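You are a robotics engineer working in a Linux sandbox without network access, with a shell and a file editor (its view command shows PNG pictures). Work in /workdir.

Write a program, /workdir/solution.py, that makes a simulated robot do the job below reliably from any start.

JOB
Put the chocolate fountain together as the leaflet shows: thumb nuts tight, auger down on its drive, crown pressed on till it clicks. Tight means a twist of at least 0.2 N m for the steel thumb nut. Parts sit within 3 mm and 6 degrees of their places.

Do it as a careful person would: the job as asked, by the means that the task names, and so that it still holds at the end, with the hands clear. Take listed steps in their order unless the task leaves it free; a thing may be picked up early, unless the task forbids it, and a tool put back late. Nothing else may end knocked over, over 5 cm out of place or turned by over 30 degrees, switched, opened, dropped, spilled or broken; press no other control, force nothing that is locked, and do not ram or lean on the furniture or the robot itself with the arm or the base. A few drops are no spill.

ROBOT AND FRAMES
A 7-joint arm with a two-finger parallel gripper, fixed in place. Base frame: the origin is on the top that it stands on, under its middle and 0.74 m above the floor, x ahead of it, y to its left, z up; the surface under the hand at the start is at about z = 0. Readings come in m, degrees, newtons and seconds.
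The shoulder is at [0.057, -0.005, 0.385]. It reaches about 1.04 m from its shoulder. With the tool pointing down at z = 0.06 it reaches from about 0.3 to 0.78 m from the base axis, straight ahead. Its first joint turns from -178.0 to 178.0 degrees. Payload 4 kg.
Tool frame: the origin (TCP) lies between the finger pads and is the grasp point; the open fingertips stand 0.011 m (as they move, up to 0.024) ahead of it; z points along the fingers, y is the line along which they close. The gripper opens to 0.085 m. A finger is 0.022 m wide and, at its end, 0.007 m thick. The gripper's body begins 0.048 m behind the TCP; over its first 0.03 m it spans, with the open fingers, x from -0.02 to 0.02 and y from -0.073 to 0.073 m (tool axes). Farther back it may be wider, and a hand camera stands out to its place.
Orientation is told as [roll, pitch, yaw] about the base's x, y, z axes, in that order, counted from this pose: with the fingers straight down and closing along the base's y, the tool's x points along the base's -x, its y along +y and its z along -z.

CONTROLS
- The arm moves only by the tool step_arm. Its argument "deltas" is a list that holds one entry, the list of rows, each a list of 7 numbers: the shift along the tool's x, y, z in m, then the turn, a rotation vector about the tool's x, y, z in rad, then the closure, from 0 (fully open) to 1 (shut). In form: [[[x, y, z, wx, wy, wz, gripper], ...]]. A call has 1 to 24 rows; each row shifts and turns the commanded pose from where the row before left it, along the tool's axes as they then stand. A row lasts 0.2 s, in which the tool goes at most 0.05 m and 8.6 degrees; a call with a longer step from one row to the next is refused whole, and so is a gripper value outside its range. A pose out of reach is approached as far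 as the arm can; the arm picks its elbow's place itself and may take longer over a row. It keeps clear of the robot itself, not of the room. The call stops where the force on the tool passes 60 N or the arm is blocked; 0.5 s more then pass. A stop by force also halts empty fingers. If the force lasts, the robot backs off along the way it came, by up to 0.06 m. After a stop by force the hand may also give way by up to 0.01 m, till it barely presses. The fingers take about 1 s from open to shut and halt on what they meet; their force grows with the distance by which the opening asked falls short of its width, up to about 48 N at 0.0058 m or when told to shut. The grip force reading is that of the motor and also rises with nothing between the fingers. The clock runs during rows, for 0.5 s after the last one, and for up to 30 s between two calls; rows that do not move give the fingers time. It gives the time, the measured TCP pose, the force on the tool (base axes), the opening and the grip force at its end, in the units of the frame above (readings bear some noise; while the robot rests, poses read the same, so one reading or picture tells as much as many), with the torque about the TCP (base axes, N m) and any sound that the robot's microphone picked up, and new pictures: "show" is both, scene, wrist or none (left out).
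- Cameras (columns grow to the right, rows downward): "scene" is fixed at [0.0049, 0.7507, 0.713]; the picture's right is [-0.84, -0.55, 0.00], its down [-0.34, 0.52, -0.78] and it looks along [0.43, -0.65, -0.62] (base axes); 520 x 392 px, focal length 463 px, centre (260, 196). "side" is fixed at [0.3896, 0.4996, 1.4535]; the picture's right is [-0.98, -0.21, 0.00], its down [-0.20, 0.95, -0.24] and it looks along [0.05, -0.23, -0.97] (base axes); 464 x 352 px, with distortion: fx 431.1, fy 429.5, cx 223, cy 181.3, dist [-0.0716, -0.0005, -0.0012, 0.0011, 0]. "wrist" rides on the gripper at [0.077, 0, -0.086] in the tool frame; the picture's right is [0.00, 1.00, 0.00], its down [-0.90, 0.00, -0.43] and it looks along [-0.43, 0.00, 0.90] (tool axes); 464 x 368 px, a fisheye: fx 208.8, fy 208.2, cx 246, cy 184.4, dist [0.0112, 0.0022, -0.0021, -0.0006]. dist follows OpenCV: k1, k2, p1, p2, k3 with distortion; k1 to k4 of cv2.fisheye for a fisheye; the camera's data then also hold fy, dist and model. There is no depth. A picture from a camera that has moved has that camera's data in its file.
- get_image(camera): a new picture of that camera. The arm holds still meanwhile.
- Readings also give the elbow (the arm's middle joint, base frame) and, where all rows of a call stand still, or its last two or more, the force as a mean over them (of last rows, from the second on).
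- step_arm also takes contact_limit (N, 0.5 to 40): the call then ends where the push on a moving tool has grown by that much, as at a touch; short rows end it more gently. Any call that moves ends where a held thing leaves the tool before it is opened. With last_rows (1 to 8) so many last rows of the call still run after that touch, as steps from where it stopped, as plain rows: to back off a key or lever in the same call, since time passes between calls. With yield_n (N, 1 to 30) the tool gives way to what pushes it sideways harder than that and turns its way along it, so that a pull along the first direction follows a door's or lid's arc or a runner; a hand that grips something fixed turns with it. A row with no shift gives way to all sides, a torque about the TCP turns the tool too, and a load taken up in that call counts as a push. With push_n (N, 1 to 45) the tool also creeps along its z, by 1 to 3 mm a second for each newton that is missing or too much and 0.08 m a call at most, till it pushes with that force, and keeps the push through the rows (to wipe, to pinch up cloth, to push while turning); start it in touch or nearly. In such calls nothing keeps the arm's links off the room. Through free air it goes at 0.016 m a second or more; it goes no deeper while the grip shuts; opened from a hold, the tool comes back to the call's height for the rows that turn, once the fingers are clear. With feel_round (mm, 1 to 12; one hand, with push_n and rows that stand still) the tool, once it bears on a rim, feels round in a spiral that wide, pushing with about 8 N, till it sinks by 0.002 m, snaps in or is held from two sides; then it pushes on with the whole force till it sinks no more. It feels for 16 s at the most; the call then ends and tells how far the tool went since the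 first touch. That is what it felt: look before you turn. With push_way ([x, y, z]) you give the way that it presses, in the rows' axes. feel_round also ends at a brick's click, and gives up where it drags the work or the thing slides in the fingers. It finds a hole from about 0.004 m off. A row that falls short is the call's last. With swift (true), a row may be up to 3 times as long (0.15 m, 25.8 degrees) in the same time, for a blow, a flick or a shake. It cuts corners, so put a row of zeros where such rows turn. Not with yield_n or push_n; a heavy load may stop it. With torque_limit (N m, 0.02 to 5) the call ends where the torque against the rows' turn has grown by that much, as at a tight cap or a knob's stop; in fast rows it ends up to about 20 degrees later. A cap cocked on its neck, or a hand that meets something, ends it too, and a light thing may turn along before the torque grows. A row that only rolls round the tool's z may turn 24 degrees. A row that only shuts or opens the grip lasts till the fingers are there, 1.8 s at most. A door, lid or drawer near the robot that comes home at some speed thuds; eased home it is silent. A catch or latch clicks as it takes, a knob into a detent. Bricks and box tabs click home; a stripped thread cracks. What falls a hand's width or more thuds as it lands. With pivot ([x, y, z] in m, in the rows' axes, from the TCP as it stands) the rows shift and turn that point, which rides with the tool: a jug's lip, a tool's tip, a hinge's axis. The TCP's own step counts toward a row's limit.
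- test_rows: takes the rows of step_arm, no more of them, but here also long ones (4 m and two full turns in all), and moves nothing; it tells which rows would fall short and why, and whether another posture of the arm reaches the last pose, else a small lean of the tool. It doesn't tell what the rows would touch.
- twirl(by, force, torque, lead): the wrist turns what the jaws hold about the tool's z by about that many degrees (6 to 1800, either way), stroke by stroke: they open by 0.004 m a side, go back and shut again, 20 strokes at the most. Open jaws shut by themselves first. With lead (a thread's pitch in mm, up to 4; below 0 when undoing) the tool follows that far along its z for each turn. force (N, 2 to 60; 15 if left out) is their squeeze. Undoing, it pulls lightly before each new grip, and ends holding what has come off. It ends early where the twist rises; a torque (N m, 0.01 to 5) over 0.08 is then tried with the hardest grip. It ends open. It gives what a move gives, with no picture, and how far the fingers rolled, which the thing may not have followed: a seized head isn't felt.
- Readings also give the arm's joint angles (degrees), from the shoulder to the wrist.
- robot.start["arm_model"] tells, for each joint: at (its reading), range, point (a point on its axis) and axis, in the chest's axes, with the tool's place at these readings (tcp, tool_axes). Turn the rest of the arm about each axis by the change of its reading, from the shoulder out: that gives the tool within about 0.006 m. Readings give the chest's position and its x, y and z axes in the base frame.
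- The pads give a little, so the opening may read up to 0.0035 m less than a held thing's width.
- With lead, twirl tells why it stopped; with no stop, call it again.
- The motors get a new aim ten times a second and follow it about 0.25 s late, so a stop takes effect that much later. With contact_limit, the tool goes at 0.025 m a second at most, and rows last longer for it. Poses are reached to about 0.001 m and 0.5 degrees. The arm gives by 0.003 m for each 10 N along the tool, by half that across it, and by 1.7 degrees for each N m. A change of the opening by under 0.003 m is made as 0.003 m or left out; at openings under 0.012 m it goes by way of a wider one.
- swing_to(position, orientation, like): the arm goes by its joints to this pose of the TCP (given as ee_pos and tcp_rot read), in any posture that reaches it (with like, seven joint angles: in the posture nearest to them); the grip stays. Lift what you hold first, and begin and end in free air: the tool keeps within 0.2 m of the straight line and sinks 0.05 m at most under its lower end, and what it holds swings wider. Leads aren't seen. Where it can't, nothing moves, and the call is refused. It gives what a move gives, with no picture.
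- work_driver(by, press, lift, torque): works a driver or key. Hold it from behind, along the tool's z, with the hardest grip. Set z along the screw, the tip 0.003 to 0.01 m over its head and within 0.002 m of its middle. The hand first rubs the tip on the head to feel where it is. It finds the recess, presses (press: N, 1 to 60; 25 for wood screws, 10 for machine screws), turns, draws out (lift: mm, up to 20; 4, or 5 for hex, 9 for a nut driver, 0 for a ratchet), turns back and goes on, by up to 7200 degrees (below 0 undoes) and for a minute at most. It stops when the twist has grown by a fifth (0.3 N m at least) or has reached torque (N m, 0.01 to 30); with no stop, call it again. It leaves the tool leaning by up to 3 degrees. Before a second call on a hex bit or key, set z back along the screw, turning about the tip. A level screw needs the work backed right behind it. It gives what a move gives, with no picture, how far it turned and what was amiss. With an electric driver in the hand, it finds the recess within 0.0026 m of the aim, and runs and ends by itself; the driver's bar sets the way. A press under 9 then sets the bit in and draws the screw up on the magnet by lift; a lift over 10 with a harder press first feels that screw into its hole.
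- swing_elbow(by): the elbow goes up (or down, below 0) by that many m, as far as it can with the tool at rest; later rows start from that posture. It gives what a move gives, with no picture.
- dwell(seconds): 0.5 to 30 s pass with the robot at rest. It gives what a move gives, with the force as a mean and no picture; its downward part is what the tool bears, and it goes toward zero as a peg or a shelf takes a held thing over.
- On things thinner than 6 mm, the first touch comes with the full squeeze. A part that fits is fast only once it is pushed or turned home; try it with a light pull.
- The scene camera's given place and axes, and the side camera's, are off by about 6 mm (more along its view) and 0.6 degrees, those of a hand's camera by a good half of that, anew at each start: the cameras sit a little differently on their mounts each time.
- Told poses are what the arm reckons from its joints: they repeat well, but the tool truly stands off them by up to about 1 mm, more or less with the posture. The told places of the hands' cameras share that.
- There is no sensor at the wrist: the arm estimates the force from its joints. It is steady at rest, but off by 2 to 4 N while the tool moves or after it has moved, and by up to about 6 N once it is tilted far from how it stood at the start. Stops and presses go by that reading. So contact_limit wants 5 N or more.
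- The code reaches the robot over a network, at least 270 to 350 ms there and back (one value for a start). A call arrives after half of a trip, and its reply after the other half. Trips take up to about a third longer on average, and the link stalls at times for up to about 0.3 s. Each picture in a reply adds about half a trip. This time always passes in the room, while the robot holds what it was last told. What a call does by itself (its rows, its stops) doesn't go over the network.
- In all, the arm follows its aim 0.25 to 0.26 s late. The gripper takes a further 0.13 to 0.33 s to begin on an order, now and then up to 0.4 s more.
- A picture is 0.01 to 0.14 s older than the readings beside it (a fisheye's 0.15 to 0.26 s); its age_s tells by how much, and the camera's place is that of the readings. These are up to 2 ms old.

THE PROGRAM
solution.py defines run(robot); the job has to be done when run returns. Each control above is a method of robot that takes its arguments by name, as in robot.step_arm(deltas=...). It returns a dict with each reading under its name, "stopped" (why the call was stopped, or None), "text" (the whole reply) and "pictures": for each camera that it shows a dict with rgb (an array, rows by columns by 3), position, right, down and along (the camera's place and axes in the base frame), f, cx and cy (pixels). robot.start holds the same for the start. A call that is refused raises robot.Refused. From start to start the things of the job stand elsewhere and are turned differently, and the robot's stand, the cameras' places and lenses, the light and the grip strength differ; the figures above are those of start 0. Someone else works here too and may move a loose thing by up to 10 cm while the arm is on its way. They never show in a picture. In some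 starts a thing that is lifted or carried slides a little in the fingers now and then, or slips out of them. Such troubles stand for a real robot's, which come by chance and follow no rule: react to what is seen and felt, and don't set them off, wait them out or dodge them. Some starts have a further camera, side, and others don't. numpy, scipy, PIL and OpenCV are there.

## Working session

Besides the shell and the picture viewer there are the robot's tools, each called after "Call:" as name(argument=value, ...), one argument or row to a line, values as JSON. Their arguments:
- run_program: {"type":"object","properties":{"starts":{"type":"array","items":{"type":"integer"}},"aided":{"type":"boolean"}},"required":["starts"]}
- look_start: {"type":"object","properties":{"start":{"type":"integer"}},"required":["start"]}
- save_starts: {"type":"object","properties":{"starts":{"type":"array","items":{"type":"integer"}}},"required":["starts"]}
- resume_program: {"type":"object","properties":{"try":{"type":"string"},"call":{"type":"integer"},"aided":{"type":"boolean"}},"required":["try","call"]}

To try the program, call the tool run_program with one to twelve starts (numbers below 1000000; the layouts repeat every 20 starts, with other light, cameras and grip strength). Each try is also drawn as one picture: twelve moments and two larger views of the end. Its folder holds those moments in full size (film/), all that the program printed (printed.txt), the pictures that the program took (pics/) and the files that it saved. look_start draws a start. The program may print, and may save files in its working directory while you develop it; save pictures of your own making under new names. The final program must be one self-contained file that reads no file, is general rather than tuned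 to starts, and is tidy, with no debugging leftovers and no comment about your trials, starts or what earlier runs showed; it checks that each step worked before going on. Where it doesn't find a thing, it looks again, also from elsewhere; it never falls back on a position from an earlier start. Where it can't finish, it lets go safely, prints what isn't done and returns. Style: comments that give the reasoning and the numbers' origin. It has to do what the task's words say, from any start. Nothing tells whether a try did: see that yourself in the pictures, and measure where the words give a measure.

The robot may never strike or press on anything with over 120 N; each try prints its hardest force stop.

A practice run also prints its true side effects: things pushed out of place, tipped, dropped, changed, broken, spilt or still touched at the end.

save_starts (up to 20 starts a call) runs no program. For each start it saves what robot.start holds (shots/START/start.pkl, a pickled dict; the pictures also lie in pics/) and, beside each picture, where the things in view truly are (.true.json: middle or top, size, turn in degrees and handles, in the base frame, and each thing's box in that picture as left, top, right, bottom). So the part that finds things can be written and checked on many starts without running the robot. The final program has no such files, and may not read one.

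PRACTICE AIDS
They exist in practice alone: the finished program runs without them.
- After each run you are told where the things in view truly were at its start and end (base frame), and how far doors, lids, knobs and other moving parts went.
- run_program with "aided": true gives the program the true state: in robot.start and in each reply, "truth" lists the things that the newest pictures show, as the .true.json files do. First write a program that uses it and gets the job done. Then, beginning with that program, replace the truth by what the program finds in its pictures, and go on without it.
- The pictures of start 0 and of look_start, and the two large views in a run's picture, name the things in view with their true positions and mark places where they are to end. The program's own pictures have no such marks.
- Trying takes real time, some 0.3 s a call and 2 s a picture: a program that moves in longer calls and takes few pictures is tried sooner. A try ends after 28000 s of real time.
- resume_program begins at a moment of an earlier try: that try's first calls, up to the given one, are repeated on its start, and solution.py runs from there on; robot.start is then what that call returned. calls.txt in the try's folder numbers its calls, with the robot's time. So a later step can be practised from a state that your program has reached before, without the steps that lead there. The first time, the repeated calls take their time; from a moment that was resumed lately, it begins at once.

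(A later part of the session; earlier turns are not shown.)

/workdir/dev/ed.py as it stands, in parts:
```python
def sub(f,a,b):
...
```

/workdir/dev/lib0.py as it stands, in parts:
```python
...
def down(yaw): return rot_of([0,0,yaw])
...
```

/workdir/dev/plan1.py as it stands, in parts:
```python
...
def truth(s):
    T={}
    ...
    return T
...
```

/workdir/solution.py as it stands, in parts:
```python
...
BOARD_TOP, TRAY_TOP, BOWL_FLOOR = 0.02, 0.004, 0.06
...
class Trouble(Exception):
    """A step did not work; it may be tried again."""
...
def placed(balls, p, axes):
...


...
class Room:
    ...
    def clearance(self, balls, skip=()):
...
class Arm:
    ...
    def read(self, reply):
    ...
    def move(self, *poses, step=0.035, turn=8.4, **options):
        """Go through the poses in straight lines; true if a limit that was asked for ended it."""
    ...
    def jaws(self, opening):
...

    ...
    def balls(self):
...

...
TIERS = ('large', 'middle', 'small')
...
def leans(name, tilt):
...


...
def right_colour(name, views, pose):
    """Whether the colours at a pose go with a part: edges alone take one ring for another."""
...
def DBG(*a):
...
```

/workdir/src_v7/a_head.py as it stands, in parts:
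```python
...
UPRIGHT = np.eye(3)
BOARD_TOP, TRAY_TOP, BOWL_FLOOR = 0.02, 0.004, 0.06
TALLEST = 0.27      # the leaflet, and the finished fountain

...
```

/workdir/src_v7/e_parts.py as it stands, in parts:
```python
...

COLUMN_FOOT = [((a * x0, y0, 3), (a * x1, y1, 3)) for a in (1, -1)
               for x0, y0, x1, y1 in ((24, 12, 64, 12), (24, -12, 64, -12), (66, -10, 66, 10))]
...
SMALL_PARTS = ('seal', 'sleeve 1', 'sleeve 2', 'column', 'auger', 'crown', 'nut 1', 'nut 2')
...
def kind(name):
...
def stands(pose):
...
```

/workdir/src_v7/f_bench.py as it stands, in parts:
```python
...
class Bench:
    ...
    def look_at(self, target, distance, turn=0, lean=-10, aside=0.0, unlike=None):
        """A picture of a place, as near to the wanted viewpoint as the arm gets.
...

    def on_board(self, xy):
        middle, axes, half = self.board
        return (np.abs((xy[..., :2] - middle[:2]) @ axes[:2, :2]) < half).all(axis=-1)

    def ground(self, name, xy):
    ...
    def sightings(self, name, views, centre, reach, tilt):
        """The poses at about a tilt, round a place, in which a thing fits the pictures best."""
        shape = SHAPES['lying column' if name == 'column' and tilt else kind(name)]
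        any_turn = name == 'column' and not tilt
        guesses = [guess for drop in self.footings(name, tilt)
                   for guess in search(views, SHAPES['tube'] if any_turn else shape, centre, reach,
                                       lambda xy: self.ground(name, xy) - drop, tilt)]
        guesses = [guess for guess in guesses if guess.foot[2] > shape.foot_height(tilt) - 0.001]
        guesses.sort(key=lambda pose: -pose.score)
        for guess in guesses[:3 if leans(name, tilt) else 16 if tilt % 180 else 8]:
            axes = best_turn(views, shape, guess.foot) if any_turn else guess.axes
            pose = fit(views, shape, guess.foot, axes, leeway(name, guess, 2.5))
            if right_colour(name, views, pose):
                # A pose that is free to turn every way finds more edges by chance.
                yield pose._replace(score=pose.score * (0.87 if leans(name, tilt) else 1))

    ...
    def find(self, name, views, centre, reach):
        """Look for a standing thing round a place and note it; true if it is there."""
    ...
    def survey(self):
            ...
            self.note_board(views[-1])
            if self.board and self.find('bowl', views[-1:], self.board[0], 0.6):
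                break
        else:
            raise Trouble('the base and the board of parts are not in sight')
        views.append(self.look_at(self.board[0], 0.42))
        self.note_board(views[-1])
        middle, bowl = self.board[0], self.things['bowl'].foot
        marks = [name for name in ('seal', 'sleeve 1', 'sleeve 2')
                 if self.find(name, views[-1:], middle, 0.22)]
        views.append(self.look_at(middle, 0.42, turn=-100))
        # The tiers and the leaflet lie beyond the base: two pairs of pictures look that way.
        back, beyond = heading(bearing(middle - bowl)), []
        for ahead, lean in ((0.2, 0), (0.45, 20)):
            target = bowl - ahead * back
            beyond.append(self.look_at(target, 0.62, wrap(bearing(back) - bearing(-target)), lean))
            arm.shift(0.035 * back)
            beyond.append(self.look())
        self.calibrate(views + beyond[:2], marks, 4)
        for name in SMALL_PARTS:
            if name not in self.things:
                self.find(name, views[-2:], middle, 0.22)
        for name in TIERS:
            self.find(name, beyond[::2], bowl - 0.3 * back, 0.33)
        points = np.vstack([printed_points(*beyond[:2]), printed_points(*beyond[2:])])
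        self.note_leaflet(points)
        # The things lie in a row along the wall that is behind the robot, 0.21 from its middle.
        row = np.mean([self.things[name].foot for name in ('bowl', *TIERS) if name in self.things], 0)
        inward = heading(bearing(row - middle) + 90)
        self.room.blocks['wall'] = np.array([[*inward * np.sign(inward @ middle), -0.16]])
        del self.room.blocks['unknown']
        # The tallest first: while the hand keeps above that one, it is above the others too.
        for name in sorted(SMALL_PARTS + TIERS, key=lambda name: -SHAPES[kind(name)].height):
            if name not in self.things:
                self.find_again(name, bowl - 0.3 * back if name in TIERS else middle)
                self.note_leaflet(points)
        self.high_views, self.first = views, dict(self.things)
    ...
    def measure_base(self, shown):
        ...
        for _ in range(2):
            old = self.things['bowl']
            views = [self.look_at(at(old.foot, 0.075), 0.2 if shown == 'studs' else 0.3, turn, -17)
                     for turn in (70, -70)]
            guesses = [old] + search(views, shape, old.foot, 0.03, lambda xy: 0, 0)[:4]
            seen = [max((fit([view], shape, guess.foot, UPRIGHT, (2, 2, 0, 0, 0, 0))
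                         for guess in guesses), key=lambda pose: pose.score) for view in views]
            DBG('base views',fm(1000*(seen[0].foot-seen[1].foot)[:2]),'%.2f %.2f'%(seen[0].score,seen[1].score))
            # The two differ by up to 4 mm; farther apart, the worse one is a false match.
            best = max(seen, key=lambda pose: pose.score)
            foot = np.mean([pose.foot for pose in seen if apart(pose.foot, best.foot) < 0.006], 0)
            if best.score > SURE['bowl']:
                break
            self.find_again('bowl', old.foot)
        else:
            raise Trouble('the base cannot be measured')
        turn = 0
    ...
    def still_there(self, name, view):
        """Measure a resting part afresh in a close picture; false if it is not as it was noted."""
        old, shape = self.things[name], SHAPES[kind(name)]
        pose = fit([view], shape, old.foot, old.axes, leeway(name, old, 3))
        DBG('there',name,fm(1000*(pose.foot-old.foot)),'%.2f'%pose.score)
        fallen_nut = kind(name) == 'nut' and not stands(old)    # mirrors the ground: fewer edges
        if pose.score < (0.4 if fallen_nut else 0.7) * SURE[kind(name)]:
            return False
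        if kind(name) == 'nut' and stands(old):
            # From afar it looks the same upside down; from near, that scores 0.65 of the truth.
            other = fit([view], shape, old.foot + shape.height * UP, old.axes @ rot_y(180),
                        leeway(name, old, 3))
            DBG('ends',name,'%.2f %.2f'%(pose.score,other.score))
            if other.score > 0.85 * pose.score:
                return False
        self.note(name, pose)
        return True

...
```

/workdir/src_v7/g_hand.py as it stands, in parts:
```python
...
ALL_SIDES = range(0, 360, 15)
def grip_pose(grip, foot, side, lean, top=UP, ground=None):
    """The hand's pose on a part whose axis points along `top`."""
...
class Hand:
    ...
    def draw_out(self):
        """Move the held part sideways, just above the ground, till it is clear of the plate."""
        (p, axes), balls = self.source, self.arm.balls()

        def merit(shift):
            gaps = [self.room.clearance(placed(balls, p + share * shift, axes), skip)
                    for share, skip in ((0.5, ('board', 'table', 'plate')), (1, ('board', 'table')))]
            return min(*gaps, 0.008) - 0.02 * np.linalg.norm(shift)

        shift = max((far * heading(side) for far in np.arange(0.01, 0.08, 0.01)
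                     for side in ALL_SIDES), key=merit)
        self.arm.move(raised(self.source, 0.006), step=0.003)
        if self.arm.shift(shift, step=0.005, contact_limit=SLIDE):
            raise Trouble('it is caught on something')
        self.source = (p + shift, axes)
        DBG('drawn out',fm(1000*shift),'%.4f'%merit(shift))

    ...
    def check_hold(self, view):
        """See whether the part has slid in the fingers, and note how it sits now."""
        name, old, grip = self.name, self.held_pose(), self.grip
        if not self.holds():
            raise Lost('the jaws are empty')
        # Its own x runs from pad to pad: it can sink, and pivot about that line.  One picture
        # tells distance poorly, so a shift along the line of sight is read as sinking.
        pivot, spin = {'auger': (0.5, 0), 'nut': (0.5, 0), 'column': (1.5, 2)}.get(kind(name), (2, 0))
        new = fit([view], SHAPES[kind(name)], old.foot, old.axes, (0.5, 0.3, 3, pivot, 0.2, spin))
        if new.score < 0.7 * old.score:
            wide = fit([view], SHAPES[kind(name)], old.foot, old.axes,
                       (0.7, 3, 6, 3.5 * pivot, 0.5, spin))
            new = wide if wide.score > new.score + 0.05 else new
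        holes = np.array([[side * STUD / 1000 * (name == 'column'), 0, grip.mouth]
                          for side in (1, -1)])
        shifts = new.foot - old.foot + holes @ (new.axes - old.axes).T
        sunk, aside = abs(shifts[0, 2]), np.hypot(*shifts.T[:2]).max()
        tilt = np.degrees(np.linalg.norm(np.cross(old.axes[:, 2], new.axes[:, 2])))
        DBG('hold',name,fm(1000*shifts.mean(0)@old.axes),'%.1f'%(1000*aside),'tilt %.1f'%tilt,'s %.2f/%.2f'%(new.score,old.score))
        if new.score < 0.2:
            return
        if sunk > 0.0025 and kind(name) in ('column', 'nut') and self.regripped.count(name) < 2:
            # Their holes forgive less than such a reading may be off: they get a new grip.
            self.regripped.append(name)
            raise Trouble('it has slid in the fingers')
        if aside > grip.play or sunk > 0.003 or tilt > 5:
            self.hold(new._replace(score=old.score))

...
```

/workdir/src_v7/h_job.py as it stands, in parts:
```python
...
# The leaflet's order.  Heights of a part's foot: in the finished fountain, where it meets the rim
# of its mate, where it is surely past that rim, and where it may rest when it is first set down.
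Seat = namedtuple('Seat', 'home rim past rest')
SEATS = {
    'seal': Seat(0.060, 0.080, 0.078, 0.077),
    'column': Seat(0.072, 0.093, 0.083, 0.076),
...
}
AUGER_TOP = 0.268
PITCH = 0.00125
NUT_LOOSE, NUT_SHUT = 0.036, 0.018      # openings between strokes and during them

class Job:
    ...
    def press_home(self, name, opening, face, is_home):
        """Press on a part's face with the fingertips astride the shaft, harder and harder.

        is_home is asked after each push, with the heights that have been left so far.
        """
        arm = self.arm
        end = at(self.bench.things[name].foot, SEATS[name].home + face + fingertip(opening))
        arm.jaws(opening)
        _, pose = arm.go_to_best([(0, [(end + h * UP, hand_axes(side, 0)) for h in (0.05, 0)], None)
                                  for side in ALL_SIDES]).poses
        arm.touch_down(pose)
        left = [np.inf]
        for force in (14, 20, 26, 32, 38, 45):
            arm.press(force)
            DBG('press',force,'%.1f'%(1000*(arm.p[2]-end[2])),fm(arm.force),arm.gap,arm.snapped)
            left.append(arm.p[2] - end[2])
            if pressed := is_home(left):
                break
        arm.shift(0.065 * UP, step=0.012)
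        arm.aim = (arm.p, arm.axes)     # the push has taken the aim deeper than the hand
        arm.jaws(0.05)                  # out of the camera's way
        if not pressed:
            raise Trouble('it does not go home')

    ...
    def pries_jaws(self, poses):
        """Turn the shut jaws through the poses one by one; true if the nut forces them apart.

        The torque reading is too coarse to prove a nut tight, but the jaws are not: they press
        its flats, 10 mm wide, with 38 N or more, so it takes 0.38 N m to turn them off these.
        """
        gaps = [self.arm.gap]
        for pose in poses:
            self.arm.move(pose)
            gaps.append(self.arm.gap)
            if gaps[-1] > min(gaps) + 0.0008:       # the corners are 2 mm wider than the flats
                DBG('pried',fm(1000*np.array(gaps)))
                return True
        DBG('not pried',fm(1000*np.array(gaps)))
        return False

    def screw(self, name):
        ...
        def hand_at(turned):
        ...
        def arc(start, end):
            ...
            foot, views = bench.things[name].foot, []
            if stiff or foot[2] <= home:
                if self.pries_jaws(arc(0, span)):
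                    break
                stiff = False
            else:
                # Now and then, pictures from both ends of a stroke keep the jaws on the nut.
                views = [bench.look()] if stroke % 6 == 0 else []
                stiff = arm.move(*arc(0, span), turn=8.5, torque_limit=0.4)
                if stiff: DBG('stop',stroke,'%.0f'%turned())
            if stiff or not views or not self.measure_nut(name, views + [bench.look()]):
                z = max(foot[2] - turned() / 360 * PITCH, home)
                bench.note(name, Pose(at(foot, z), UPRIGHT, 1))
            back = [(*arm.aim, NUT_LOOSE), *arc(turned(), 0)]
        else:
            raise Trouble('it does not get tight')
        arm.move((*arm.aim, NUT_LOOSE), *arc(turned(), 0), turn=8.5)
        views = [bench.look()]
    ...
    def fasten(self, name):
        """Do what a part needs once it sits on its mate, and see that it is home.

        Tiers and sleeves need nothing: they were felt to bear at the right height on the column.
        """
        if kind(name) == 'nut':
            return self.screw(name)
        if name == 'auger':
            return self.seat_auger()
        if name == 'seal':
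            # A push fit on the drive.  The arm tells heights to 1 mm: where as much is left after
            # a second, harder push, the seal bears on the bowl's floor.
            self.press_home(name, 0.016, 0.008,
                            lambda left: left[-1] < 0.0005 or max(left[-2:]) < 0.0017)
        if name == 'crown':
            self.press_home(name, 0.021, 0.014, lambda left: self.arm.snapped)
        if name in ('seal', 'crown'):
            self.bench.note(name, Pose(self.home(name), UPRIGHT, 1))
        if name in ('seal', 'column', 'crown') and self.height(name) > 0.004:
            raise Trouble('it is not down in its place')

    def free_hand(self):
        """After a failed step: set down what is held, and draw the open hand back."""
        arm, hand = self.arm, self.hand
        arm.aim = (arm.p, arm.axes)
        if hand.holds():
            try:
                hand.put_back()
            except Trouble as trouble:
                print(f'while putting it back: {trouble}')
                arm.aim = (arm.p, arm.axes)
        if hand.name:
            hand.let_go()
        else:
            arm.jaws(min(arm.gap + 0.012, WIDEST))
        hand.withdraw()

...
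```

```bash
cd /workdir && cat > /tmp/e3.py <<'EOF'
exec(open('/workdir/dev/ed.py').read())
sub('f_bench.py','''    def on_board(self, xy):
        middle, axes, half = self.board
        return (np.abs((xy[..., :2] - middle[:2]) @ axes[:2, :2]) < half).all(axis=-1)
''','''    def on_board(self, xy, inset=0.0):
        middle, axes, half = self.board
        return (np.abs((xy[..., :2] - middle[:2]) @ axes[:2, :2]) < half - inset).all(axis=-1)

    def in_board(self, shape, pose):
        """Whether a pose has a shape deeper inside the board than the pictures can be off."""
        edges = pose.foot + shape.edges[:, :3] @ pose.axes.T
        return (self.on_board(edges, 0.01) & (edges[:, 2] < BOARD_TOP - 0.01)).any()
''')
sub('f_bench.py','''            if right_colour(name, views, pose):
                # A pose''','''            if leans(name, tilt) and self.in_board(shape, pose):
                continue
            if right_colour(name, views, pose):
                # A pose''')
sub('f_bench.py','''        marks = [name for name in ('seal', 'sleeve 1', 'sleeve 2')
                 if self.find(name, views[-1:], middle, 0.22)]
        views.append(self.look_at(middle, 0.42, turn=-100))
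''','''        views.append(self.look_at(middle, 0.42, turn=-100))
        # These are plain enough to be found in one picture, before the camera is calibrated.
        marks = [name for name in ('seal', 'sleeve 1', 'sleeve 2')
                 if any(self.find(name, [view], middle, 0.22) for view in views[-2:])]
        if not marks:
            raise Trouble('no part is to be made out on the board')
''')
sub('f_bench.py','''        row = np.mean([self.things[name].foot for name in ('bowl', *TIERS) if name in self.things], 0)
''','''        row = np.mean([bowl] + [self.things[name].foot for name in TIERS if name in self.things], 0)
''')
sub('f_bench.py',"# The two differ by up to 4 mm; farther apart, the worse one is a false match.","# The mount's error puts them up to 4 mm apart; with more, the worse one is false.")
sub('f_bench.py',"# From afar it looks the same upside down; from near, that scores 0.65 of the truth.","# From afar it looks the same upside down; from near, the wrong end up fits a third less.")
sub('h_job.py',"its flats, 10 mm wide, with 38 N or more, so it takes 0.38 N m to turn them off these.","its flats, 10 mm wide, with 30 N or more, so it takes over 0.3 N m to turn them off these.")
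sub('h_job.py','''    except Trouble as trouble:
        print(f'Stopped''','''    except (Trouble, robot.Refused) as trouble:
        print(f'Stopped''')
sub('h_job.py','''        except Trouble as trouble:
            print(f'The hand could''','''        except (Trouble, robot.Refused) as trouble:
            print(f'The hand could''')
EOF
python3 /tmp/e3.py && cat > build.sh <<'EOF'
#!/bin/sh
# usage: build.sh extra files...   (dev build) ; no args: final build without the DBG lines
cd /workdir
if [ $# -eq 0 ]; then cat src/*.py | grep -v 'DBG(' > solution.py; else cat src/*.py "$@" > solution.py; fi
python3 -m py_compile solution.py
EOF
./build.sh; awk 'length>100 {print FILENAME": "FNR": "length": "$0}' solution.py; python3 -m pyflakes solution.py 2>&1 | head; cat > dev/unused.py <<'EOF'
import ast,re,collections
s=open('/workdir/solution.py').read(); t=ast.parse(s)
words=collections.Counter(re.findall(r'\w+',s))
for n in ast.walk(t):
    if isinstance(n,(ast.FunctionDef,ast.ClassDef)) and words[n.name]<2: print('unused def',n.name)
    if isinstance(n,ast.FunctionDef):
        st={x.id for x in ast.walk(n) if isinstance(x,ast.Name) and isinstance(x.ctx,ast.Store)}|{a.arg for a in n.args.args}
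        ld={x.id for x in ast.walk(n) if isinstance(x,ast.Name) and isinstance(x.ctx,ast.Load)}
        for v in st-ld-{'_','self'}: print('unused local',n.name,v)
for n in t.body:
    if isinstance(n,ast.Assign):
        for x in ast.walk(n):
            if isinstance(x,ast.Name) and isinstance(x.ctx,ast.Store) and words[x.id]<2: print('unused const',x.id)
    if isinstance(n,(ast.Import,ast.ImportFrom)):
        for a in n.names:
            if words[a.asname or a.name]<2: print('unused import',a.name)
import builtins
defined={x.id for x in ast.walk(t) if isinstance(x,ast.Name) and isinstance(x.ctx,ast.Store)}|{n.name for n in ast.walk(t) if isinstance(n,(ast.FunctionDef,ast.ClassDef,ast.ExceptHandler))}|{a.arg for a in ast.walk(t) if isinstance(a,ast.arg)}|{a.asname or a.name for a in ast.walk(t) if isinstance(a,ast.alias)}|set(dir(builtins))
print('undefined',{x.id for x in ast.walk(t) if isinstance(x,ast.Name)}-defined)
EOF
python3 dev/unused.py
```

```text
solution.py: 1196: 101:             # From afar it looks the same upside down; from near, the wrong end up fits a third less.
solution.py: 1388: 101:         places = [self.bench.first[other].foot for other in (TIERS if name in TIERS else SMALL_PARTS)
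solution.py: 1474: 101:                     for share, skip in ((0.5, ('board', 'table', 'plate')), (1, ('board', 'table')))]
solution.py: 1524: 102:         pivot, spin = {'auger': (0.5, 0), 'nut': (0.5, 0), 'column': (1.5, 2)}.get(kind(name), (2, 0))
solution.py: 1791: 101:             return [hand_at(a) for a in np.linspace(start, end, int(abs(end - start) / 8.3) + 2)[1:]]
solution.py: 1833: 101:             turns = [[grip_pose(grip, foot, side + a, 0) for a in (0, 20, 40)] for side in ALL_SIDES]
python3.13: No module named pyflakes
undefined set()
```

```bash
cd /workdir && cat > /tmp/e4.py <<'EOF'
exec(open('/workdir/dev/ed.py').read())
sub('f_bench.py',"# From afar it looks the same upside down; from near, the wrong end up fits a third less.","# From afar it looks the same upside down; from near, the wrong end fits a third less.")
sub('g_hand.py','''        places = [self.bench.first[other].foot for other in (TIERS if name in TIERS else SMALL_PARTS)
                  if stands(self.bench.first[other]) and other != 'auger']
''','''        first = self.bench.first
        places = [first[other].foot for other in (TIERS if name in TIERS else SMALL_PARTS)
                  if stands(first[other]) and other != 'auger']
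''')
sub('g_hand.py','''        (p, axes), balls = self.source, self.arm.balls()

        def merit(shift):
            gaps = [self.room.clearance(placed(balls, p + share * shift, axes), skip)
                    for share, skip in ((0.5, ('board', 'table', 'plate')), (1, ('board', 'table')))]
''','''        (p, axes), balls, ground = self.source, self.arm.balls(), ('board', 'table')

        def merit(shift):
            gaps = [self.room.clearance(placed(balls, p + share * shift, axes), skip)
                    for share, skip in ((0.5, (*ground, 'plate')), (1, ground))]
''')
sub('g_hand.py','''        pivot, spin = {'auger': (0.5, 0), 'nut': (0.5, 0), 'column': (1.5, 2)}.get(kind(name), (2, 0))
''','''        pivot = {'auger': 0.5, 'nut': 0.5, 'column': 1.5}.get(kind(name), 2)
        spin = 2 * (name == 'column')
''')
sub('g_hand.py','''        if new.score < 0.2:
            return
''','''        if new.score < 0.2:         # too faint to tell anything
            return
''')
sub('h_job.py','''            return [hand_at(a) for a in np.linspace(start, end, int(abs(end - start) / 8.3) + 2)[1:]]
''','''            rows = int(abs(end - start) / 8.3) + 1      # a row may turn by 8.6 degrees
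            return [hand_at(a) for a in np.linspace(start, end, rows + 1)[1:]]
''')
sub('h_job.py','''            turns = [[grip_pose(grip, foot, side + a, 0) for a in (0, 20, 40)] for side in ALL_SIDES]
''','''            turns = [[grip_pose(grip, foot, side + by, 0) for by in (0, 20, 40)]
                     for side in ALL_SIDES]
''')
sub('a_head.py','''BOARD_TOP, TRAY_TOP, BOWL_FLOOR = 0.02, 0.004, 0.06
''','''BOARD_TOP, TRAY_TOP, BOWL_FLOOR = 0.02, 0.004, 0.06     # above the table
''')
sub('e_parts.py','''COLUMN_FOOT = [''','''# The sizes are the parts' own, as they measure in close pictures and between the jaws.
COLUMN_FOOT = [''')
sub('h_job.py','''# of its mate, where it is surely past that rim, and where it may rest when it is first set down.
''','''# of its mate, where it is surely past that rim, and where it may rest when it is first set down.
# The drive ends at 0.080, the studs at 0.093 and the column at 0.242; a tier's hole begins
# 0.0245 above its foot.
''')
sub('h_job.py','''AUGER_TOP = 0.268
PITCH = 0.00125
''','''AUGER_TOP = 0.268                       # its home and its length
PITCH = 0.00125                         # how far a nut sinks in a turn
''')
sub('h_job.py','''        for force in (14, 20, 26, 32, 38, 45):
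''','''        for force in (14, 20, 26, 32, 38, 45):      # a push fit takes 45 N at the most
''')
sub('h_job.py','''                stiff = arm.move(*arc(0, span), turn=8.5, torque_limit=0.4)
''','''                # Twice the 0.2 N m asked, since the torque reading wanders by 0.15.
                stiff = arm.move(*arc(0, span), turn=8.5, torque_limit=0.4)
''')
sub('h_job.py','''            self.press_home(name, 0.021, 0.014, lambda left: self.arm.snapped)
''','''            # Pressed on its floor, where the fingertips cannot wedge in its rim, till it clicks.
            self.press_home(name, 0.021, 0.014, lambda left: self.arm.snapped)
''')
EOF
python3 /tmp/e4.py && ./build.sh; awk 'length>100 {print FILENAME": "FNR": "length": "$0}' solution.py; python3 dev/unused.py; wc -l solution.py; grep -n -i "open(\|pickle\|truth\|DBG\|start [0-9]\|trial\|earlier\|layout\|runs\b" solution.py; grep -n "print(" solution.py; md5sum solution.py; cp solution.py final_a.py; rm -rf src_v8; cp -r src src_v8
```

```text
undefined set()
1942 solution.py
656:    The score runs from 0 to 1; it is lowered where little of the thing is in sight.
1524:        # Its own x runs from pad to pad: it can sink, and pivot about that line.  One picture
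1444:        print(f'{name}: not as it was, looking again')
1501:                print(f'{name}: it lies badly, setting it down better')
1878:                print(f'while putting it back: {trouble}')
1923:                print(f'{name}: {new}')
1935:        print(f'Stopped: {trouble}.  Not fitted:',
1940:            print(f'The hand could not draw back: {trouble}')
1942:        print('The fountain is put together.')
0ba47df069e451ca9905636f0db44984  solution.py
```

Call:
run_program(
  starts=[160,162,163,164,165,166,167,168,169,170,171,321],
)

```text
start 160: the program ran to its end; ended at 1126 s after 451 calls; force stops 0; side effects: none; picture: runs/037_start160/film.png
truly, at the start (base frame, m): chocolate fountain base middle [0.485, -0.026, 0.047], turned 127.0 degrees; shaft seal middle [0.368, 0.204, 0.024], turned 108.0 degrees; fountain column middle [0.168, 0.185, 0.105], turned 108.0 degrees; fountain auger middle [0.129, 0.304, 0.104], turned 108.0 degrees; large fountain tier middle [0.731, -0.268, 0.025], turned 133.0 degrees; spacer sleeve middle [0.282, 0.178, 0.032], turned 108.0 degrees; middle fountain tier middle [0.727, -0.112, 0.025], turned 133.0 degrees; spacer sleeve middle [0.254, 0.261, 0.032], turned 108.0 degrees; small fountain tier middle [0.856, -0.172, 0.025], turned 133.0 degrees; fountain crown middle [0.226, 0.345, 0.034], turned 108.0 degrees; steel thumb nut middle [0.342, 0.28, 0.028], turned 108.0 degrees; steel thumb nut middle [0.317, 0.356, 0.028], turned 108.0 degrees; fountain parts board middle [0.244, 0.258, 0.01], turned 108.0 degrees
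truly, at the end (base frame, m): chocolate fountain base middle [0.485, -0.025, 0.047], turned 126.0 degrees; shaft seal middle [0.486, -0.025, 0.064], turned 33.0 degrees; fountain column middle [0.486, -0.026, 0.157], turned 126.0 degrees; fountain auger middle [0.485, -0.025, 0.168], turned 34.0 degrees; large fountain tier middle [0.486, -0.026, 0.121], turned 117.0 degrees; spacer sleeve middle [0.486, -0.026, 0.154], turned 93.0 degrees; middle fountain tier middle [0.486, -0.026, 0.164], turned 118.0 degrees; spacer sleeve middle [0.486, -0.026, 0.197], turned 34.0 degrees; small fountain tier middle [0.486, -0.026, 0.207], turned -168.0 degrees; fountain crown middle [0.486, -0.026, 0.246], turned -8.0 degrees; steel thumb nut middle [0.454, 0.017, 0.083], turned -95.0 degrees; steel thumb nut middle [0.516, -0.067, 0.083], turned -6.0 degrees; fountain leaflet middle [0.361, -0.331, 0.133], turned 152.0 degrees
The fountain is put together.

start 162: the program ran to its end; ended at 1136 s after 508 calls; force stops 0; side effects: none; picture: runs/037_start162/film.png
truly, at the start (base frame, m): chocolate fountain base middle [0.379, 0.115, 0.047], turned 46.0 degrees; shaft seal middle [0.289, 0.346, 0.024], turned 131.0 degrees; fountain column middle [0.112, 0.253, 0.105], turned 131.0 degrees; fountain auger middle [0.03, 0.348, 0.104], turned 131.0 degrees; large fountain tier middle [0.658, -0.189, 0.025], turned 142.0 degrees; spacer sleeve middle [0.22, 0.289, 0.032], turned 131.0 degrees; middle fountain tier middle [0.628, -0.036, 0.025], turned 142.0 degrees; spacer sleeve middle [0.162, 0.356, 0.032], turned 131.0 degrees; small fountain tier middle [0.766, -0.074, 0.025], turned 142.0 degrees; fountain crown middle [0.105, 0.423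, 0.034], turned 131.0 degrees; steel thumb nut middle [0.237, 0.407, 0.028], turned 131.0 degrees; steel thumb nut middle [0.185, 0.468, 0.028], turned 131.0 degrees; fountain parts board middle [0.155, 0.349, 0.01], turned 131.0 degrees
truly, at the end (base frame, m): chocolate fountain base middle [0.379, 0.115, 0.047], turned 46.0 degrees; shaft seal middle [0.379, 0.115, 0.064], turned 85.0 degrees; fountain column middle [0.38, 0.115, 0.157], turned 45.0 degrees; fountain auger middle [0.379, 0.115, 0.168], turned 42.0 degrees; large fountain tier middle [0.379, 0.115, 0.121], turned 142.0 degrees; spacer sleeve middle [0.379, 0.115, 0.154], turned 86.0 degrees; middle fountain tier middle [0.379, 0.115, 0.164], turned 157.0 degrees; spacer sleeve middle [0.379, 0.115, 0.197], turned 86.0 degrees; small fountain tier middle [0.379, 0.116, 0.207], turned -142.0 degrees; fountain crown middle [0.38, 0.115, 0.246], turned 41.0 degrees; steel thumb nut middle [0.343, 0.077, 0.083], turned 19.0 degrees; steel thumb nut middle [0.415, 0.152, 0.083], turned 161.0 degrees
The fountain is put together.

start 163: the program ran to its end; ended at 1797 s after 601 calls; force stops 0; side effects: none; picture: runs/037_start163/film.png
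truly, at the start (base frame, m): chocolate fountain base middle [0.483, 0.181, 0.047], turned 137.0 degrees; shaft seal middle [0.337, 0.374, 0.024], turned 133.0 degrees; fountain column middle [0.163, 0.274, 0.105], turned 133.0 degrees; fountain auger middle [0.078, 0.366, 0.104], turned 133.0 degrees; large fountain tier middle [0.653, -0.106, 0.025], turned 139.0 degrees; spacer sleeve middle [0.269, 0.314, 0.032], turned 133.0 degrees; middle fountain tier middle [0.632, 0.049, 0.025], turned 139.0 degrees; spacer sleeve middle [0.209, 0.379, 0.032], turned 133.0 degrees; small fountain tier middle [0.767, 0.003, 0.025], turned 139.0 degrees; fountain crown middle [0.149, 0.443, 0.034], turned 133.0 degrees; steel thumb nut middle [0.282, 0.433, 0.028], turned 133.0 degrees; steel thumb nut middle [0.228, 0.491, 0.028], turned 133.0 degrees; fountain parts board middle [0.202, 0.372, 0.01], turned 133.0 degrees
truly, at the end (base frame, m): chocolate fountain base middle [0.483, 0.181, 0.047], turned 137.0 degrees; shaft seal middle [0.484, 0.181, 0.064], turned 103.0 degrees; fountain column middle [0.484, 0.181, 0.157], turned 136.0 degrees; fountain auger middle [0.078, 0.366, 0.104], turned 133.0 degrees; large fountain tier middle [0.653, -0.106, 0.025], turned 139.0 degrees; spacer sleeve middle [0.269, 0.314, 0.032], turned 133.0 degrees; middle fountain tier middle [0.632, 0.049, 0.025], turned 139.0 degrees; spacer sleeve middle [0.209, 0.379, 0.032], turned 133.0 degrees; small fountain tier middle [0.767, 0.003, 0.025], turned 139.0 degrees; fountain crown middle [0.149, 0.443, 0.034], turned 133.0 degrees; steel thumb nut middle [0.521, 0.145, 0.083], turned 1.0 degrees; steel thumb nut middle [0.427, 0.231, 0.07], turned 168.0 degrees; fountain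 parts board middle [0.202, 0.372, 0.01], turned 133.0 degrees; fountain tray middle [0.658, -0.021, 0.006], turned 139.0 degrees
nut 2: it is not on its stud
nut 2: the nut is not to be found
nut 2: the nut is not to be found
nut 2: the arm finds no way there
nut 2: the arm finds no way there
nut 2: the arm finds no way there
nut 2: the arm finds no way there
Stopped: the arm finds no way there.  Not fitted: nut 2, auger, large, sleeve 1, middle, sleeve 2, small, crown

start 164: the program ran to its end; ended at 1172 s after 490 calls; force stops 0; side effects: none; picture: runs/037_start164/film.png
truly, at the start (base frame, m): chocolate fountain base middle [0.544, 0.123, 0.047], turned 99.0 degrees; shaft seal middle [0.377, 0.353, 0.024], turned 146.0 degrees; fountain column middle [0.231, 0.216, 0.105], turned 146.0 degrees; fountain auger middle [0.127, 0.285, 0.104], turned 146.0 degrees; large fountain tier middle [0.745, -0.219, 0.025], turned 131.0 degrees; spacer sleeve middle [0.325, 0.279, 0.032], turned 146.0 degrees; middle fountain tier middle [0.743, -0.063, 0.025], turned 131.0 degrees; spacer sleeve middle [0.252, 0.328, 0.032], turned 146.0 degrees; small fountain tier middle [0.872, -0.125, 0.025], turned 131.0 degrees; fountain crown middle [0.179, 0.377, 0.034], turned 146.0 degrees; steel thumb nut middle [0.31, 0.397, 0.028], turned 146.0 degrees; steel thumb nut middle [0.244, 0.442, 0.028], turned 146.0 degrees; fountain leaflet middle [0.399, -0.215, 0.133], turned 123.0 degrees
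truly, at the end (base frame, m): chocolate fountain base middle [0.543, 0.123, 0.047], turned 100.0 degrees; shaft seal middle [0.544, 0.124, 0.064], turned 117.0 degrees; fountain column middle [0.544, 0.124, 0.157], turned 100.0 degrees; fountain auger middle [0.544, 0.123, 0.168], turned 99.0 degrees; large fountain tier middle [0.544, 0.123, 0.121], turned 146.0 degrees; spacer sleeve middle [0.544, 0.123, 0.154], turned 131.0 degrees; middle fountain tier middle [0.545, 0.123, 0.164], turned 131.0 degrees; spacer sleeve middle [0.544, 0.123, 0.197], turned 86.0 degrees; small fountain tier middle [0.544, 0.123, 0.207], turned 117.0 degrees; fountain crown middle [0.544, 0.124, 0.246], turned 57.0 degrees; steel thumb nut middle [0.535, 0.175, 0.083], turned 92.0 degrees; steel thumb nut middle [0.552, 0.072, 0.083], turned -10.0 degrees; fountain leaflet middle [0.399, -0.215, 0.133], turned 123.0 degrees
nut 2: it has slid in the fingers
The fountain is put together.

start 165: the program ran to its end; ended at 1109 s after 468 calls; force stops 0; side effects: none; picture: runs/037_start165/film.png
truly, at the start (base frame, m): chocolate fountain base middle [0.471, 0.09, 0.047], turned -121.0 degrees; shaft seal middle [0.393, 0.286, 0.024], turned 128.0 degrees; fountain column middle [0.212, 0.2, 0.105], turned 128.0 degrees; fountain auger middle [0.135, 0.298, 0.104], turned 128.0 degrees; large fountain tier middle [0.724, -0.191, 0.025], turned 130.0 degrees; spacer sleeve middle [0.321, 0.231, 0.032], turned 128.0 degrees; middle fountain tier middle [0.728, -0.035, 0.025], turned 130.0 degrees; spacer sleeve middle [0.267, 0.3, 0.032], turned 128.0 degrees; small fountain tier middle [0.854, -0.102, 0.025], turned 130.0 degrees; fountain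 crown middle [0.212, 0.369, 0.034], turned 128.0 degrees; steel thumb nut middle [0.344, 0.348, 0.028], turned 128.0 degrees; steel thumb nut middle [0.294, 0.411, 0.028], turned 128.0 degrees; fountain parts board middle [0.259, 0.294, 0.01], turned 128.0 degrees
truly, at the end (base frame, m): chocolate fountain base middle [0.471, 0.09, 0.047], turned -121.0 degrees; shaft seal middle [0.472, 0.09, 0.064], turned 84.0 degrees; fountain column middle [0.472, 0.09, 0.157], turned 59.0 degrees; fountain auger middle [0.472, 0.09, 0.168], turned 63.0 degrees; large fountain tier middle [0.472, 0.089, 0.121], turned 130.0 degrees; spacer sleeve middle [0.472, 0.09, 0.153], turned 113.0 degrees; middle fountain tier middle [0.472, 0.089, 0.164], turned 114.0 degrees; spacer sleeve middle [0.472, 0.09, 0.196], turned 113.0 degrees; small fountain tier middle [0.472, 0.09, 0.207], turned 104.0 degrees; fountain crown middle [0.472, 0.09, 0.246], turned -139.0 degrees; steel thumb nut middle [0.498, 0.134, 0.083], turned 41.0 degrees; steel thumb nut middle [0.445, 0.045, 0.083], turned -26.0 degrees
nut 1: the part slipped out of the fingers
The fountain is put together.

start 166: the program ran to its end; ended at 1105 s after 468 calls; force stops 0; side effects: none; picture: runs/037_start166/film.png
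truly, at the start (base frame, m): chocolate fountain base middle [0.458, 0.157, 0.047], turned 33.0 degrees; shaft seal middle [0.343, 0.316, 0.024], turned 131.0 degrees; fountain column middle [0.165, 0.224, 0.105], turned 131.0 degrees; fountain auger middle [0.084, 0.319, 0.104], turned 131.0 degrees; large fountain tier middle [0.685, -0.141, 0.025], turned 139.0 degrees; spacer sleeve middle [0.273, 0.259, 0.032], turned 131.0 degrees; middle fountain tier middle [0.663, 0.014, 0.025], turned 139.0 degrees; spacer sleeve middle [0.216, 0.326, 0.032], turned 131.0 degrees; small fountain tier middle [0.799, -0.032, 0.025], turned 139.0 degrees; fountain crown middle [0.158, 0.393, 0.034], turned 131.0 degrees; steel thumb nut middle [0.291, 0.377, 0.028], turned 131.0 degrees; steel thumb nut middle [0.239, 0.438, 0.028], turned 131.0 degrees; fountain parts board middle [0.208, 0.32, 0.01], turned 131.0 degrees
truly, at the end (base frame, m): chocolate fountain base middle [0.458, 0.157, 0.047], turned 33.0 degrees; shaft seal middle [0.459, 0.158, 0.064], turned 85.0 degrees; fountain column middle [0.458, 0.158, 0.157], turned 33.0 degrees; fountain auger middle [0.458, 0.157, 0.168], turned 37.0 degrees; large fountain tier middle [0.458, 0.158, 0.121], turned 139.0 degrees; spacer sleeve middle [0.458, 0.158, 0.154], turned 116.0 degrees; middle fountain tier middle [0.458, 0.158, 0.164], turned 139.0 degrees; spacer sleeve middle [0.458, 0.158, 0.197], turned 130.0 degrees; small fountain tier middle [0.458, 0.159, 0.207], turned 130.0 degrees; fountain crown middle [0.458, 0.158, 0.246], turned -139.0 degrees; steel thumb nut middle [0.502, 0.185, 0.083], turned 138.0 degrees; steel thumb nut middle [0.415, 0.129, 0.083], turned -12.0 degrees; fountain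 tray middle [0.69, -0.056, 0.006], turned 139.0 degrees
seal: not as it was, looking again
The fountain is put together.

start 167: the program ran to its end; ended at 1204 s after 511 calls; force stops 0; side effects: none; picture: runs/037_start167/film.png
truly, at the start (base frame, m): chocolate fountain base middle [0.572, 0.135, 0.047], turned -39.0 degrees; shaft seal middle [0.42, 0.313, 0.024], turned 135.0 degrees; fountain column middle [0.249, 0.208, 0.105], turned 135.0 degrees; fountain auger middle [0.162, 0.297, 0.104], turned 135.0 degrees; large fountain tier middle [0.689, -0.205, 0.025], turned 134.0 degrees; spacer sleeve middle [0.354, 0.251, 0.032], turned 135.0 degrees; middle fountain tier middle [0.679, -0.049, 0.025], turned 134.0 degrees; spacer sleeve middle [0.293, 0.314, 0.032], turned 135.0 degrees; small fountain tier middle [0.811, -0.105, 0.025], turned 134.0 degrees; fountain crown middle [0.231, 0.377, 0.034], turned 135.0 degrees; steel thumb nut middle [0.364, 0.37, 0.028], turned 135.0 degrees; steel thumb nut middle [0.308, 0.427, 0.028], turned 135.0 degrees; fountain leaflet middle [0.372, -0.271, 0.133], turned 143.0 degrees; fountain tray middle [0.7, -0.121, 0.006], turned 134.0 degrees
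truly, at the end (base frame, m): chocolate fountain base middle [0.572, 0.135, 0.047], turned -39.0 degrees; shaft seal middle [0.572, 0.135, 0.064], turned 119.0 degrees; fountain column middle [0.572, 0.135, 0.157], turned 140.0 degrees; fountain auger middle [0.572, 0.135, 0.168], turned 47.0 degrees; large fountain tier middle [0.572, 0.134, 0.121], turned 179.0 degrees; spacer sleeve middle [0.571, 0.135, 0.154], turned 134.0 degrees; middle fountain tier middle [0.571, 0.135, 0.164], turned 179.0 degrees; spacer sleeve middle [0.571, 0.135, 0.196], turned 74.0 degrees; small fountain tier middle [0.571, 0.135, 0.207], turned 167.0 degrees; fountain crown middle [0.572, 0.135, 0.246], turned 89.0 degrees; steel thumb nut middle [0.612, 0.102, 0.083], turned 8.0 degrees; steel thumb nut middle [0.531, 0.168, 0.083], turned -83.0 degrees
small: not as it was, looking again
The fountain is put together.

start 168: the program ran to its end; ended at 1107 s after 446 calls; force stops 0; side effects: none; picture: runs/037_start168/film.png
truly, at the start (base frame, m): chocolate fountain base middle [0.462, 0.135, 0.047], turned 113.0 degrees; shaft seal middle [0.342, 0.325, 0.024], turned 127.0 degrees; fountain column middle [0.158, 0.244, 0.105], turned 127.0 degrees; fountain auger middle [0.084, 0.344, 0.104], turned 127.0 degrees; large fountain tier middle [0.642, -0.215, 0.025], turned 128.0 degrees; spacer sleeve middle [0.268, 0.273, 0.032], turned 127.0 degrees; middle fountain tier middle [0.649, -0.059, 0.025], turned 128.0 degrees; spacer sleeve middle [0.216, 0.343, 0.032], turned 127.0 degrees; small fountain tier middle [0.774, -0.129, 0.025], turned 128.0 degrees; fountain crown middle [0.163, 0.414, 0.034], turned 127.0 degrees; steel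 thumb nut middle [0.294, 0.389, 0.028], turned 127.0 degrees; steel thumb nut middle [0.246, 0.453, 0.028], turned 127.0 degrees; fountain parts board middle [0.208, 0.337, 0.01], turned 127.0 degrees
truly, at the end (base frame, m): chocolate fountain base middle [0.461, 0.134, 0.047], turned 113.0 degrees; shaft seal middle [0.461, 0.134, 0.064], turned 82.0 degrees; fountain column middle [0.461, 0.134, 0.157], turned 113.0 degrees; fountain auger middle [0.461, 0.135, 0.168], turned 23.0 degrees; large fountain tier middle [0.461, 0.134, 0.121], turned 144.0 degrees; spacer sleeve middle [0.461, 0.135, 0.154], turned 112.0 degrees; middle fountain tier middle [0.461, 0.134, 0.164], turned 143.0 degrees; spacer sleeve middle [0.461, 0.134, 0.197], turned 112.0 degrees; small fountain tier middle [0.461, 0.134, 0.207], turned 129.0 degrees; fountain crown middle [0.461, 0.134, 0.246], turned -157.0 degrees; steel thumb nut middle [0.481, 0.086, 0.083], turned -20.0 degrees; steel thumb nut middle [0.44, 0.182, 0.083], turned -89.0 degrees
The fountain is put together.

start 169: the program ran to its end; ended at 1151 s after 487 calls; force stops 0; side effects: none; picture: runs/037_start169/film.png
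truly, at the start (base frame, m): chocolate fountain base middle [0.444, -0.143, 0.047], turned -114.0 degrees; shaft seal middle [0.432, 0.097, 0.024], turned 96.0 degrees; fountain column middle [0.233, 0.12, 0.105], turned 96.0 degrees; fountain auger middle [0.22, 0.245, 0.104], turned 96.0 degrees; large fountain tier middle [0.387, -0.544, 0.025], turned 96.0 degrees; spacer sleeve middle [0.342, 0.089, 0.032], turned 96.0 degrees; middle fountain tier middle [0.477, -0.417, 0.025], turned 96.0 degrees; spacer sleeve middle [0.333, 0.177, 0.032], turned 96.0 degrees; small fountain tier middle [0.545, -0.543, 0.025], turned 96.0 degrees; fountain crown middle [0.323, 0.264, 0.034], turned 96.0 degrees; steel thumb nut middle [0.423, 0.177, 0.028], turned 96.0 degrees; steel thumb nut middle [0.415, 0.256, 0.028], turned 96.0 degrees
truly, at the end (base frame, m): chocolate fountain base middle [0.444, -0.143, 0.047], turned -114.0 degrees; fountain column middle [0.445, -0.143, 0.157], turned 66.0 degrees; fountain auger middle [0.444, -0.143, 0.168], turned 63.0 degrees; large fountain tier middle [0.444, -0.143, 0.121], turned 111.0 degrees; spacer sleeve middle [0.444, -0.142, 0.154], turned 81.0 degrees; middle fountain tier middle [0.444, -0.142, 0.164], turned 111.0 degrees; spacer sleeve middle [0.444, -0.142, 0.197], turned 66.0 degrees; small fountain tier middle [0.445, -0.143, 0.208], turned 82.0 degrees; fountain crown middle [0.445, -0.143, 0.246], turned 174.0 degrees; steel thumb nut middle [0.423, -0.19, 0.083], turned -63.0 degrees; steel thumb nut middle [0.465, -0.095, 0.083], turned 103.0 degrees
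small: not as it was, looking again
The fountain is put together.

start 170: the program ran to its end; ended at 1306 s after 515 calls; force stops 0; side effects: none; picture: runs/037_start170/film.png
truly, at the start (base frame, m): chocolate fountain base middle [0.418, -0.123, 0.047], turned -3.0 degrees; shaft seal middle [0.423, 0.112, 0.024], turned 88.0 degrees; fountain column middle [0.229, 0.162, 0.105], turned 88.0 degrees; fountain auger middle [0.233, 0.287, 0.104], turned 88.0 degrees; large fountain tier middle [0.351, -0.449, 0.025], turned 92.0 degrees; spacer sleeve middle [0.333, 0.116, 0.032], turned 88.0 degrees; middle fountain tier middle [0.449, -0.327, 0.025], turned 92.0 degrees; spacer sleeve middle [0.336, 0.204, 0.032], turned 88.0 degrees; small fountain tier middle [0.508, -0.457, 0.025], turned 92.0 degrees; fountain crown middle [0.338, 0.292, 0.034], turned 88.0 degrees; steel thumb nut middle [0.425, 0.192, 0.028], turned 88.0 degrees; steel thumb nut middle [0.428, 0.272, 0.028], turned 88.0 degrees; fountain tray middle [0.416, -0.395, 0.006], turned 92.0 degrees
truly, at the end (base frame, m): chocolate fountain base middle [0.418, -0.123, 0.047], turned -2.0 degrees; shaft seal middle [0.419, -0.123, 0.064], turned 44.0 degrees; fountain column middle [0.419, -0.123, 0.157], turned -3.0 degrees; fountain auger middle [0.418, -0.123, 0.168], turned -4.0 degrees; large fountain tier middle [0.419, -0.124, 0.121], turned 92.0 degrees; spacer sleeve middle [0.419, -0.123, 0.154], turned 73.0 degrees; middle fountain tier middle [0.419, -0.123, 0.164], turned 137.0 degrees; spacer sleeve middle [0.419, -0.123, 0.197], turned 59.0 degrees; small fountain tier middle [0.419, -0.123, 0.208], turned 108.0 degrees; fountain crown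 middle [0.419, -0.123, 0.246], turned -5.0 degrees; steel thumb nut middle [0.366, -0.121, 0.083], turned -40.0 degrees; steel thumb nut middle [0.47, -0.125, 0.083], turned 117.0 degrees; fountain tray middle [0.416, -0.395, 0.006], turned 92.0 degrees
crown: not as it was, looking again
The fountain is put together.

start 171: the program ran to its end; ended at 1162 s after 481 calls; force stops 0; side effects: none; picture: runs/037_start171/film.png
truly, at the start (base frame, m): chocolate fountain base middle [0.43, 0.345, 0.047], turned 9.0 degrees; shaft seal middle [0.23, 0.434, 0.024], turned 177.0 degrees; fountain column middle [0.174, 0.241, 0.105], turned 177.0 degrees; fountain auger middle [0.049, 0.248, 0.104], turned 177.0 degrees; large fountain tier middle [0.784, 0.307, 0.025], turned -178.0 degrees; spacer sleeve middle [0.223, 0.344, 0.032], turned 177.0 degrees; middle fountain tier middle [0.662, 0.405, 0.025], turned -178.0 degrees; spacer sleeve middle [0.135, 0.349, 0.032], turned 177.0 degrees; small fountain tier middle [0.792, 0.464, 0.025], turned -178.0 degrees; fountain crown middle [0.047, 0.353, 0.034], turned 177.0 degrees; steel thumb nut middle [0.15, 0.438, 0.028], turned 177.0 degrees; steel thumb nut middle [0.07, 0.442, 0.028], turned 177.0 degrees; fountain parts board middle [0.134, 0.339, 0.01], turned 177.0 degrees; fountain tray middle [0.729, 0.372, 0.006], turned -178.0 degrees
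truly, at the end (base frame, m): chocolate fountain base middle [0.429, 0.345, 0.047], turned 10.0 degrees; shaft seal middle [0.43, 0.345, 0.064], turned 144.0 degrees; fountain column middle [0.429, 0.346, 0.157], turned -170.0 degrees; fountain auger middle [0.429, 0.344, 0.168], turned -170.0 degrees; large fountain tier middle [0.43, 0.345, 0.121], turned -178.0 degrees; spacer sleeve middle [0.43, 0.345, 0.154], turned 178.0 degrees; middle fountain tier middle [0.43, 0.345, 0.164], turned 167.0 degrees; spacer sleeve middle [0.43, 0.345, 0.197], turned -123.0 degrees; small fountain tier middle [0.43, 0.346, 0.207], turned 153.0 degrees; fountain crown middle [0.429, 0.346, 0.246], turned 116.0 degrees; steel thumb nut middle [0.378, 0.336, 0.083], turned -93.0 degrees; steel thumb nut middle [0.481, 0.353, 0.083], turned 77.0 degrees; fountain parts board middle [0.134, 0.339, 0.01], turned 177.0 degrees
auger: it is not down on its drive
The fountain is put together.

start 321: the program ran to its end; ended at 1359 s after 526 calls; force stops 0; side effects: none; picture: runs/037_start321/film.png
truly, at the start (base frame, m): chocolate fountain base middle [0.46, 0.149, 0.047], turned 49.0 degrees; shaft seal middle [0.301, 0.262, 0.024], turned 121.0 degrees; fountain column middle [0.258, 0.295, 0.042], turned 117.0 degrees; fountain auger middle [0.048, 0.308, 0.104], turned 120.0 degrees; large fountain tier middle [0.628, -0.177, 0.025], turned 136.0 degrees; spacer sleeve middle [0.23, 0.222, 0.032], turned 126.0 degrees; middle fountain tier middle [0.614, -0.022, 0.025], turned 136.0 degrees; spacer sleeve middle [0.184, 0.32, 0.032], turned 122.0 degrees; small fountain tier middle [0.747, -0.074, 0.025], turned 136.0 degrees; fountain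 crown middle [0.133, 0.368, 0.034], turned 121.0 degrees; steel thumb nut middle [0.281, 0.354, 0.028], turned -5.0 degrees; steel thumb nut middle [0.219, 0.399, 0.028], turned 121.0 degrees; fountain parts board middle [0.17, 0.288, 0.01], turned 121.0 degrees
truly, at the end (base frame, m): chocolate fountain base middle [0.46, 0.149, 0.047], turned 49.0 degrees; shaft seal middle [0.46, 0.149, 0.064], turned 106.0 degrees; fountain column middle [0.46, 0.149, 0.157], turned 49.0 degrees; fountain auger middle [0.46, 0.149, 0.168], turned 47.0 degrees; large fountain tier middle [0.46, 0.149, 0.121], turned 151.0 degrees; spacer sleeve middle [0.461, 0.149, 0.154], turned 157.0 degrees; middle fountain tier middle [0.461, 0.149, 0.164], turned 166.0 degrees; spacer sleeve middle [0.46, 0.149, 0.197], turned 108.0 degrees; small fountain tier middle [0.46, 0.149, 0.207], turned 141.0 degrees; fountain crown middle [0.46, 0.149, 0.246], turned -152.0 degrees; steel thumb nut middle [0.425, 0.11, 0.083], turned -32.0 degrees; fountain tray middle [0.637, -0.093, 0.006], turned 136.0 degrees
nut 1: not as it was, looking again
nut 1: it lies badly, setting it down better
nut 1: it lies badly, setting it down better
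The fountain is put together.
```

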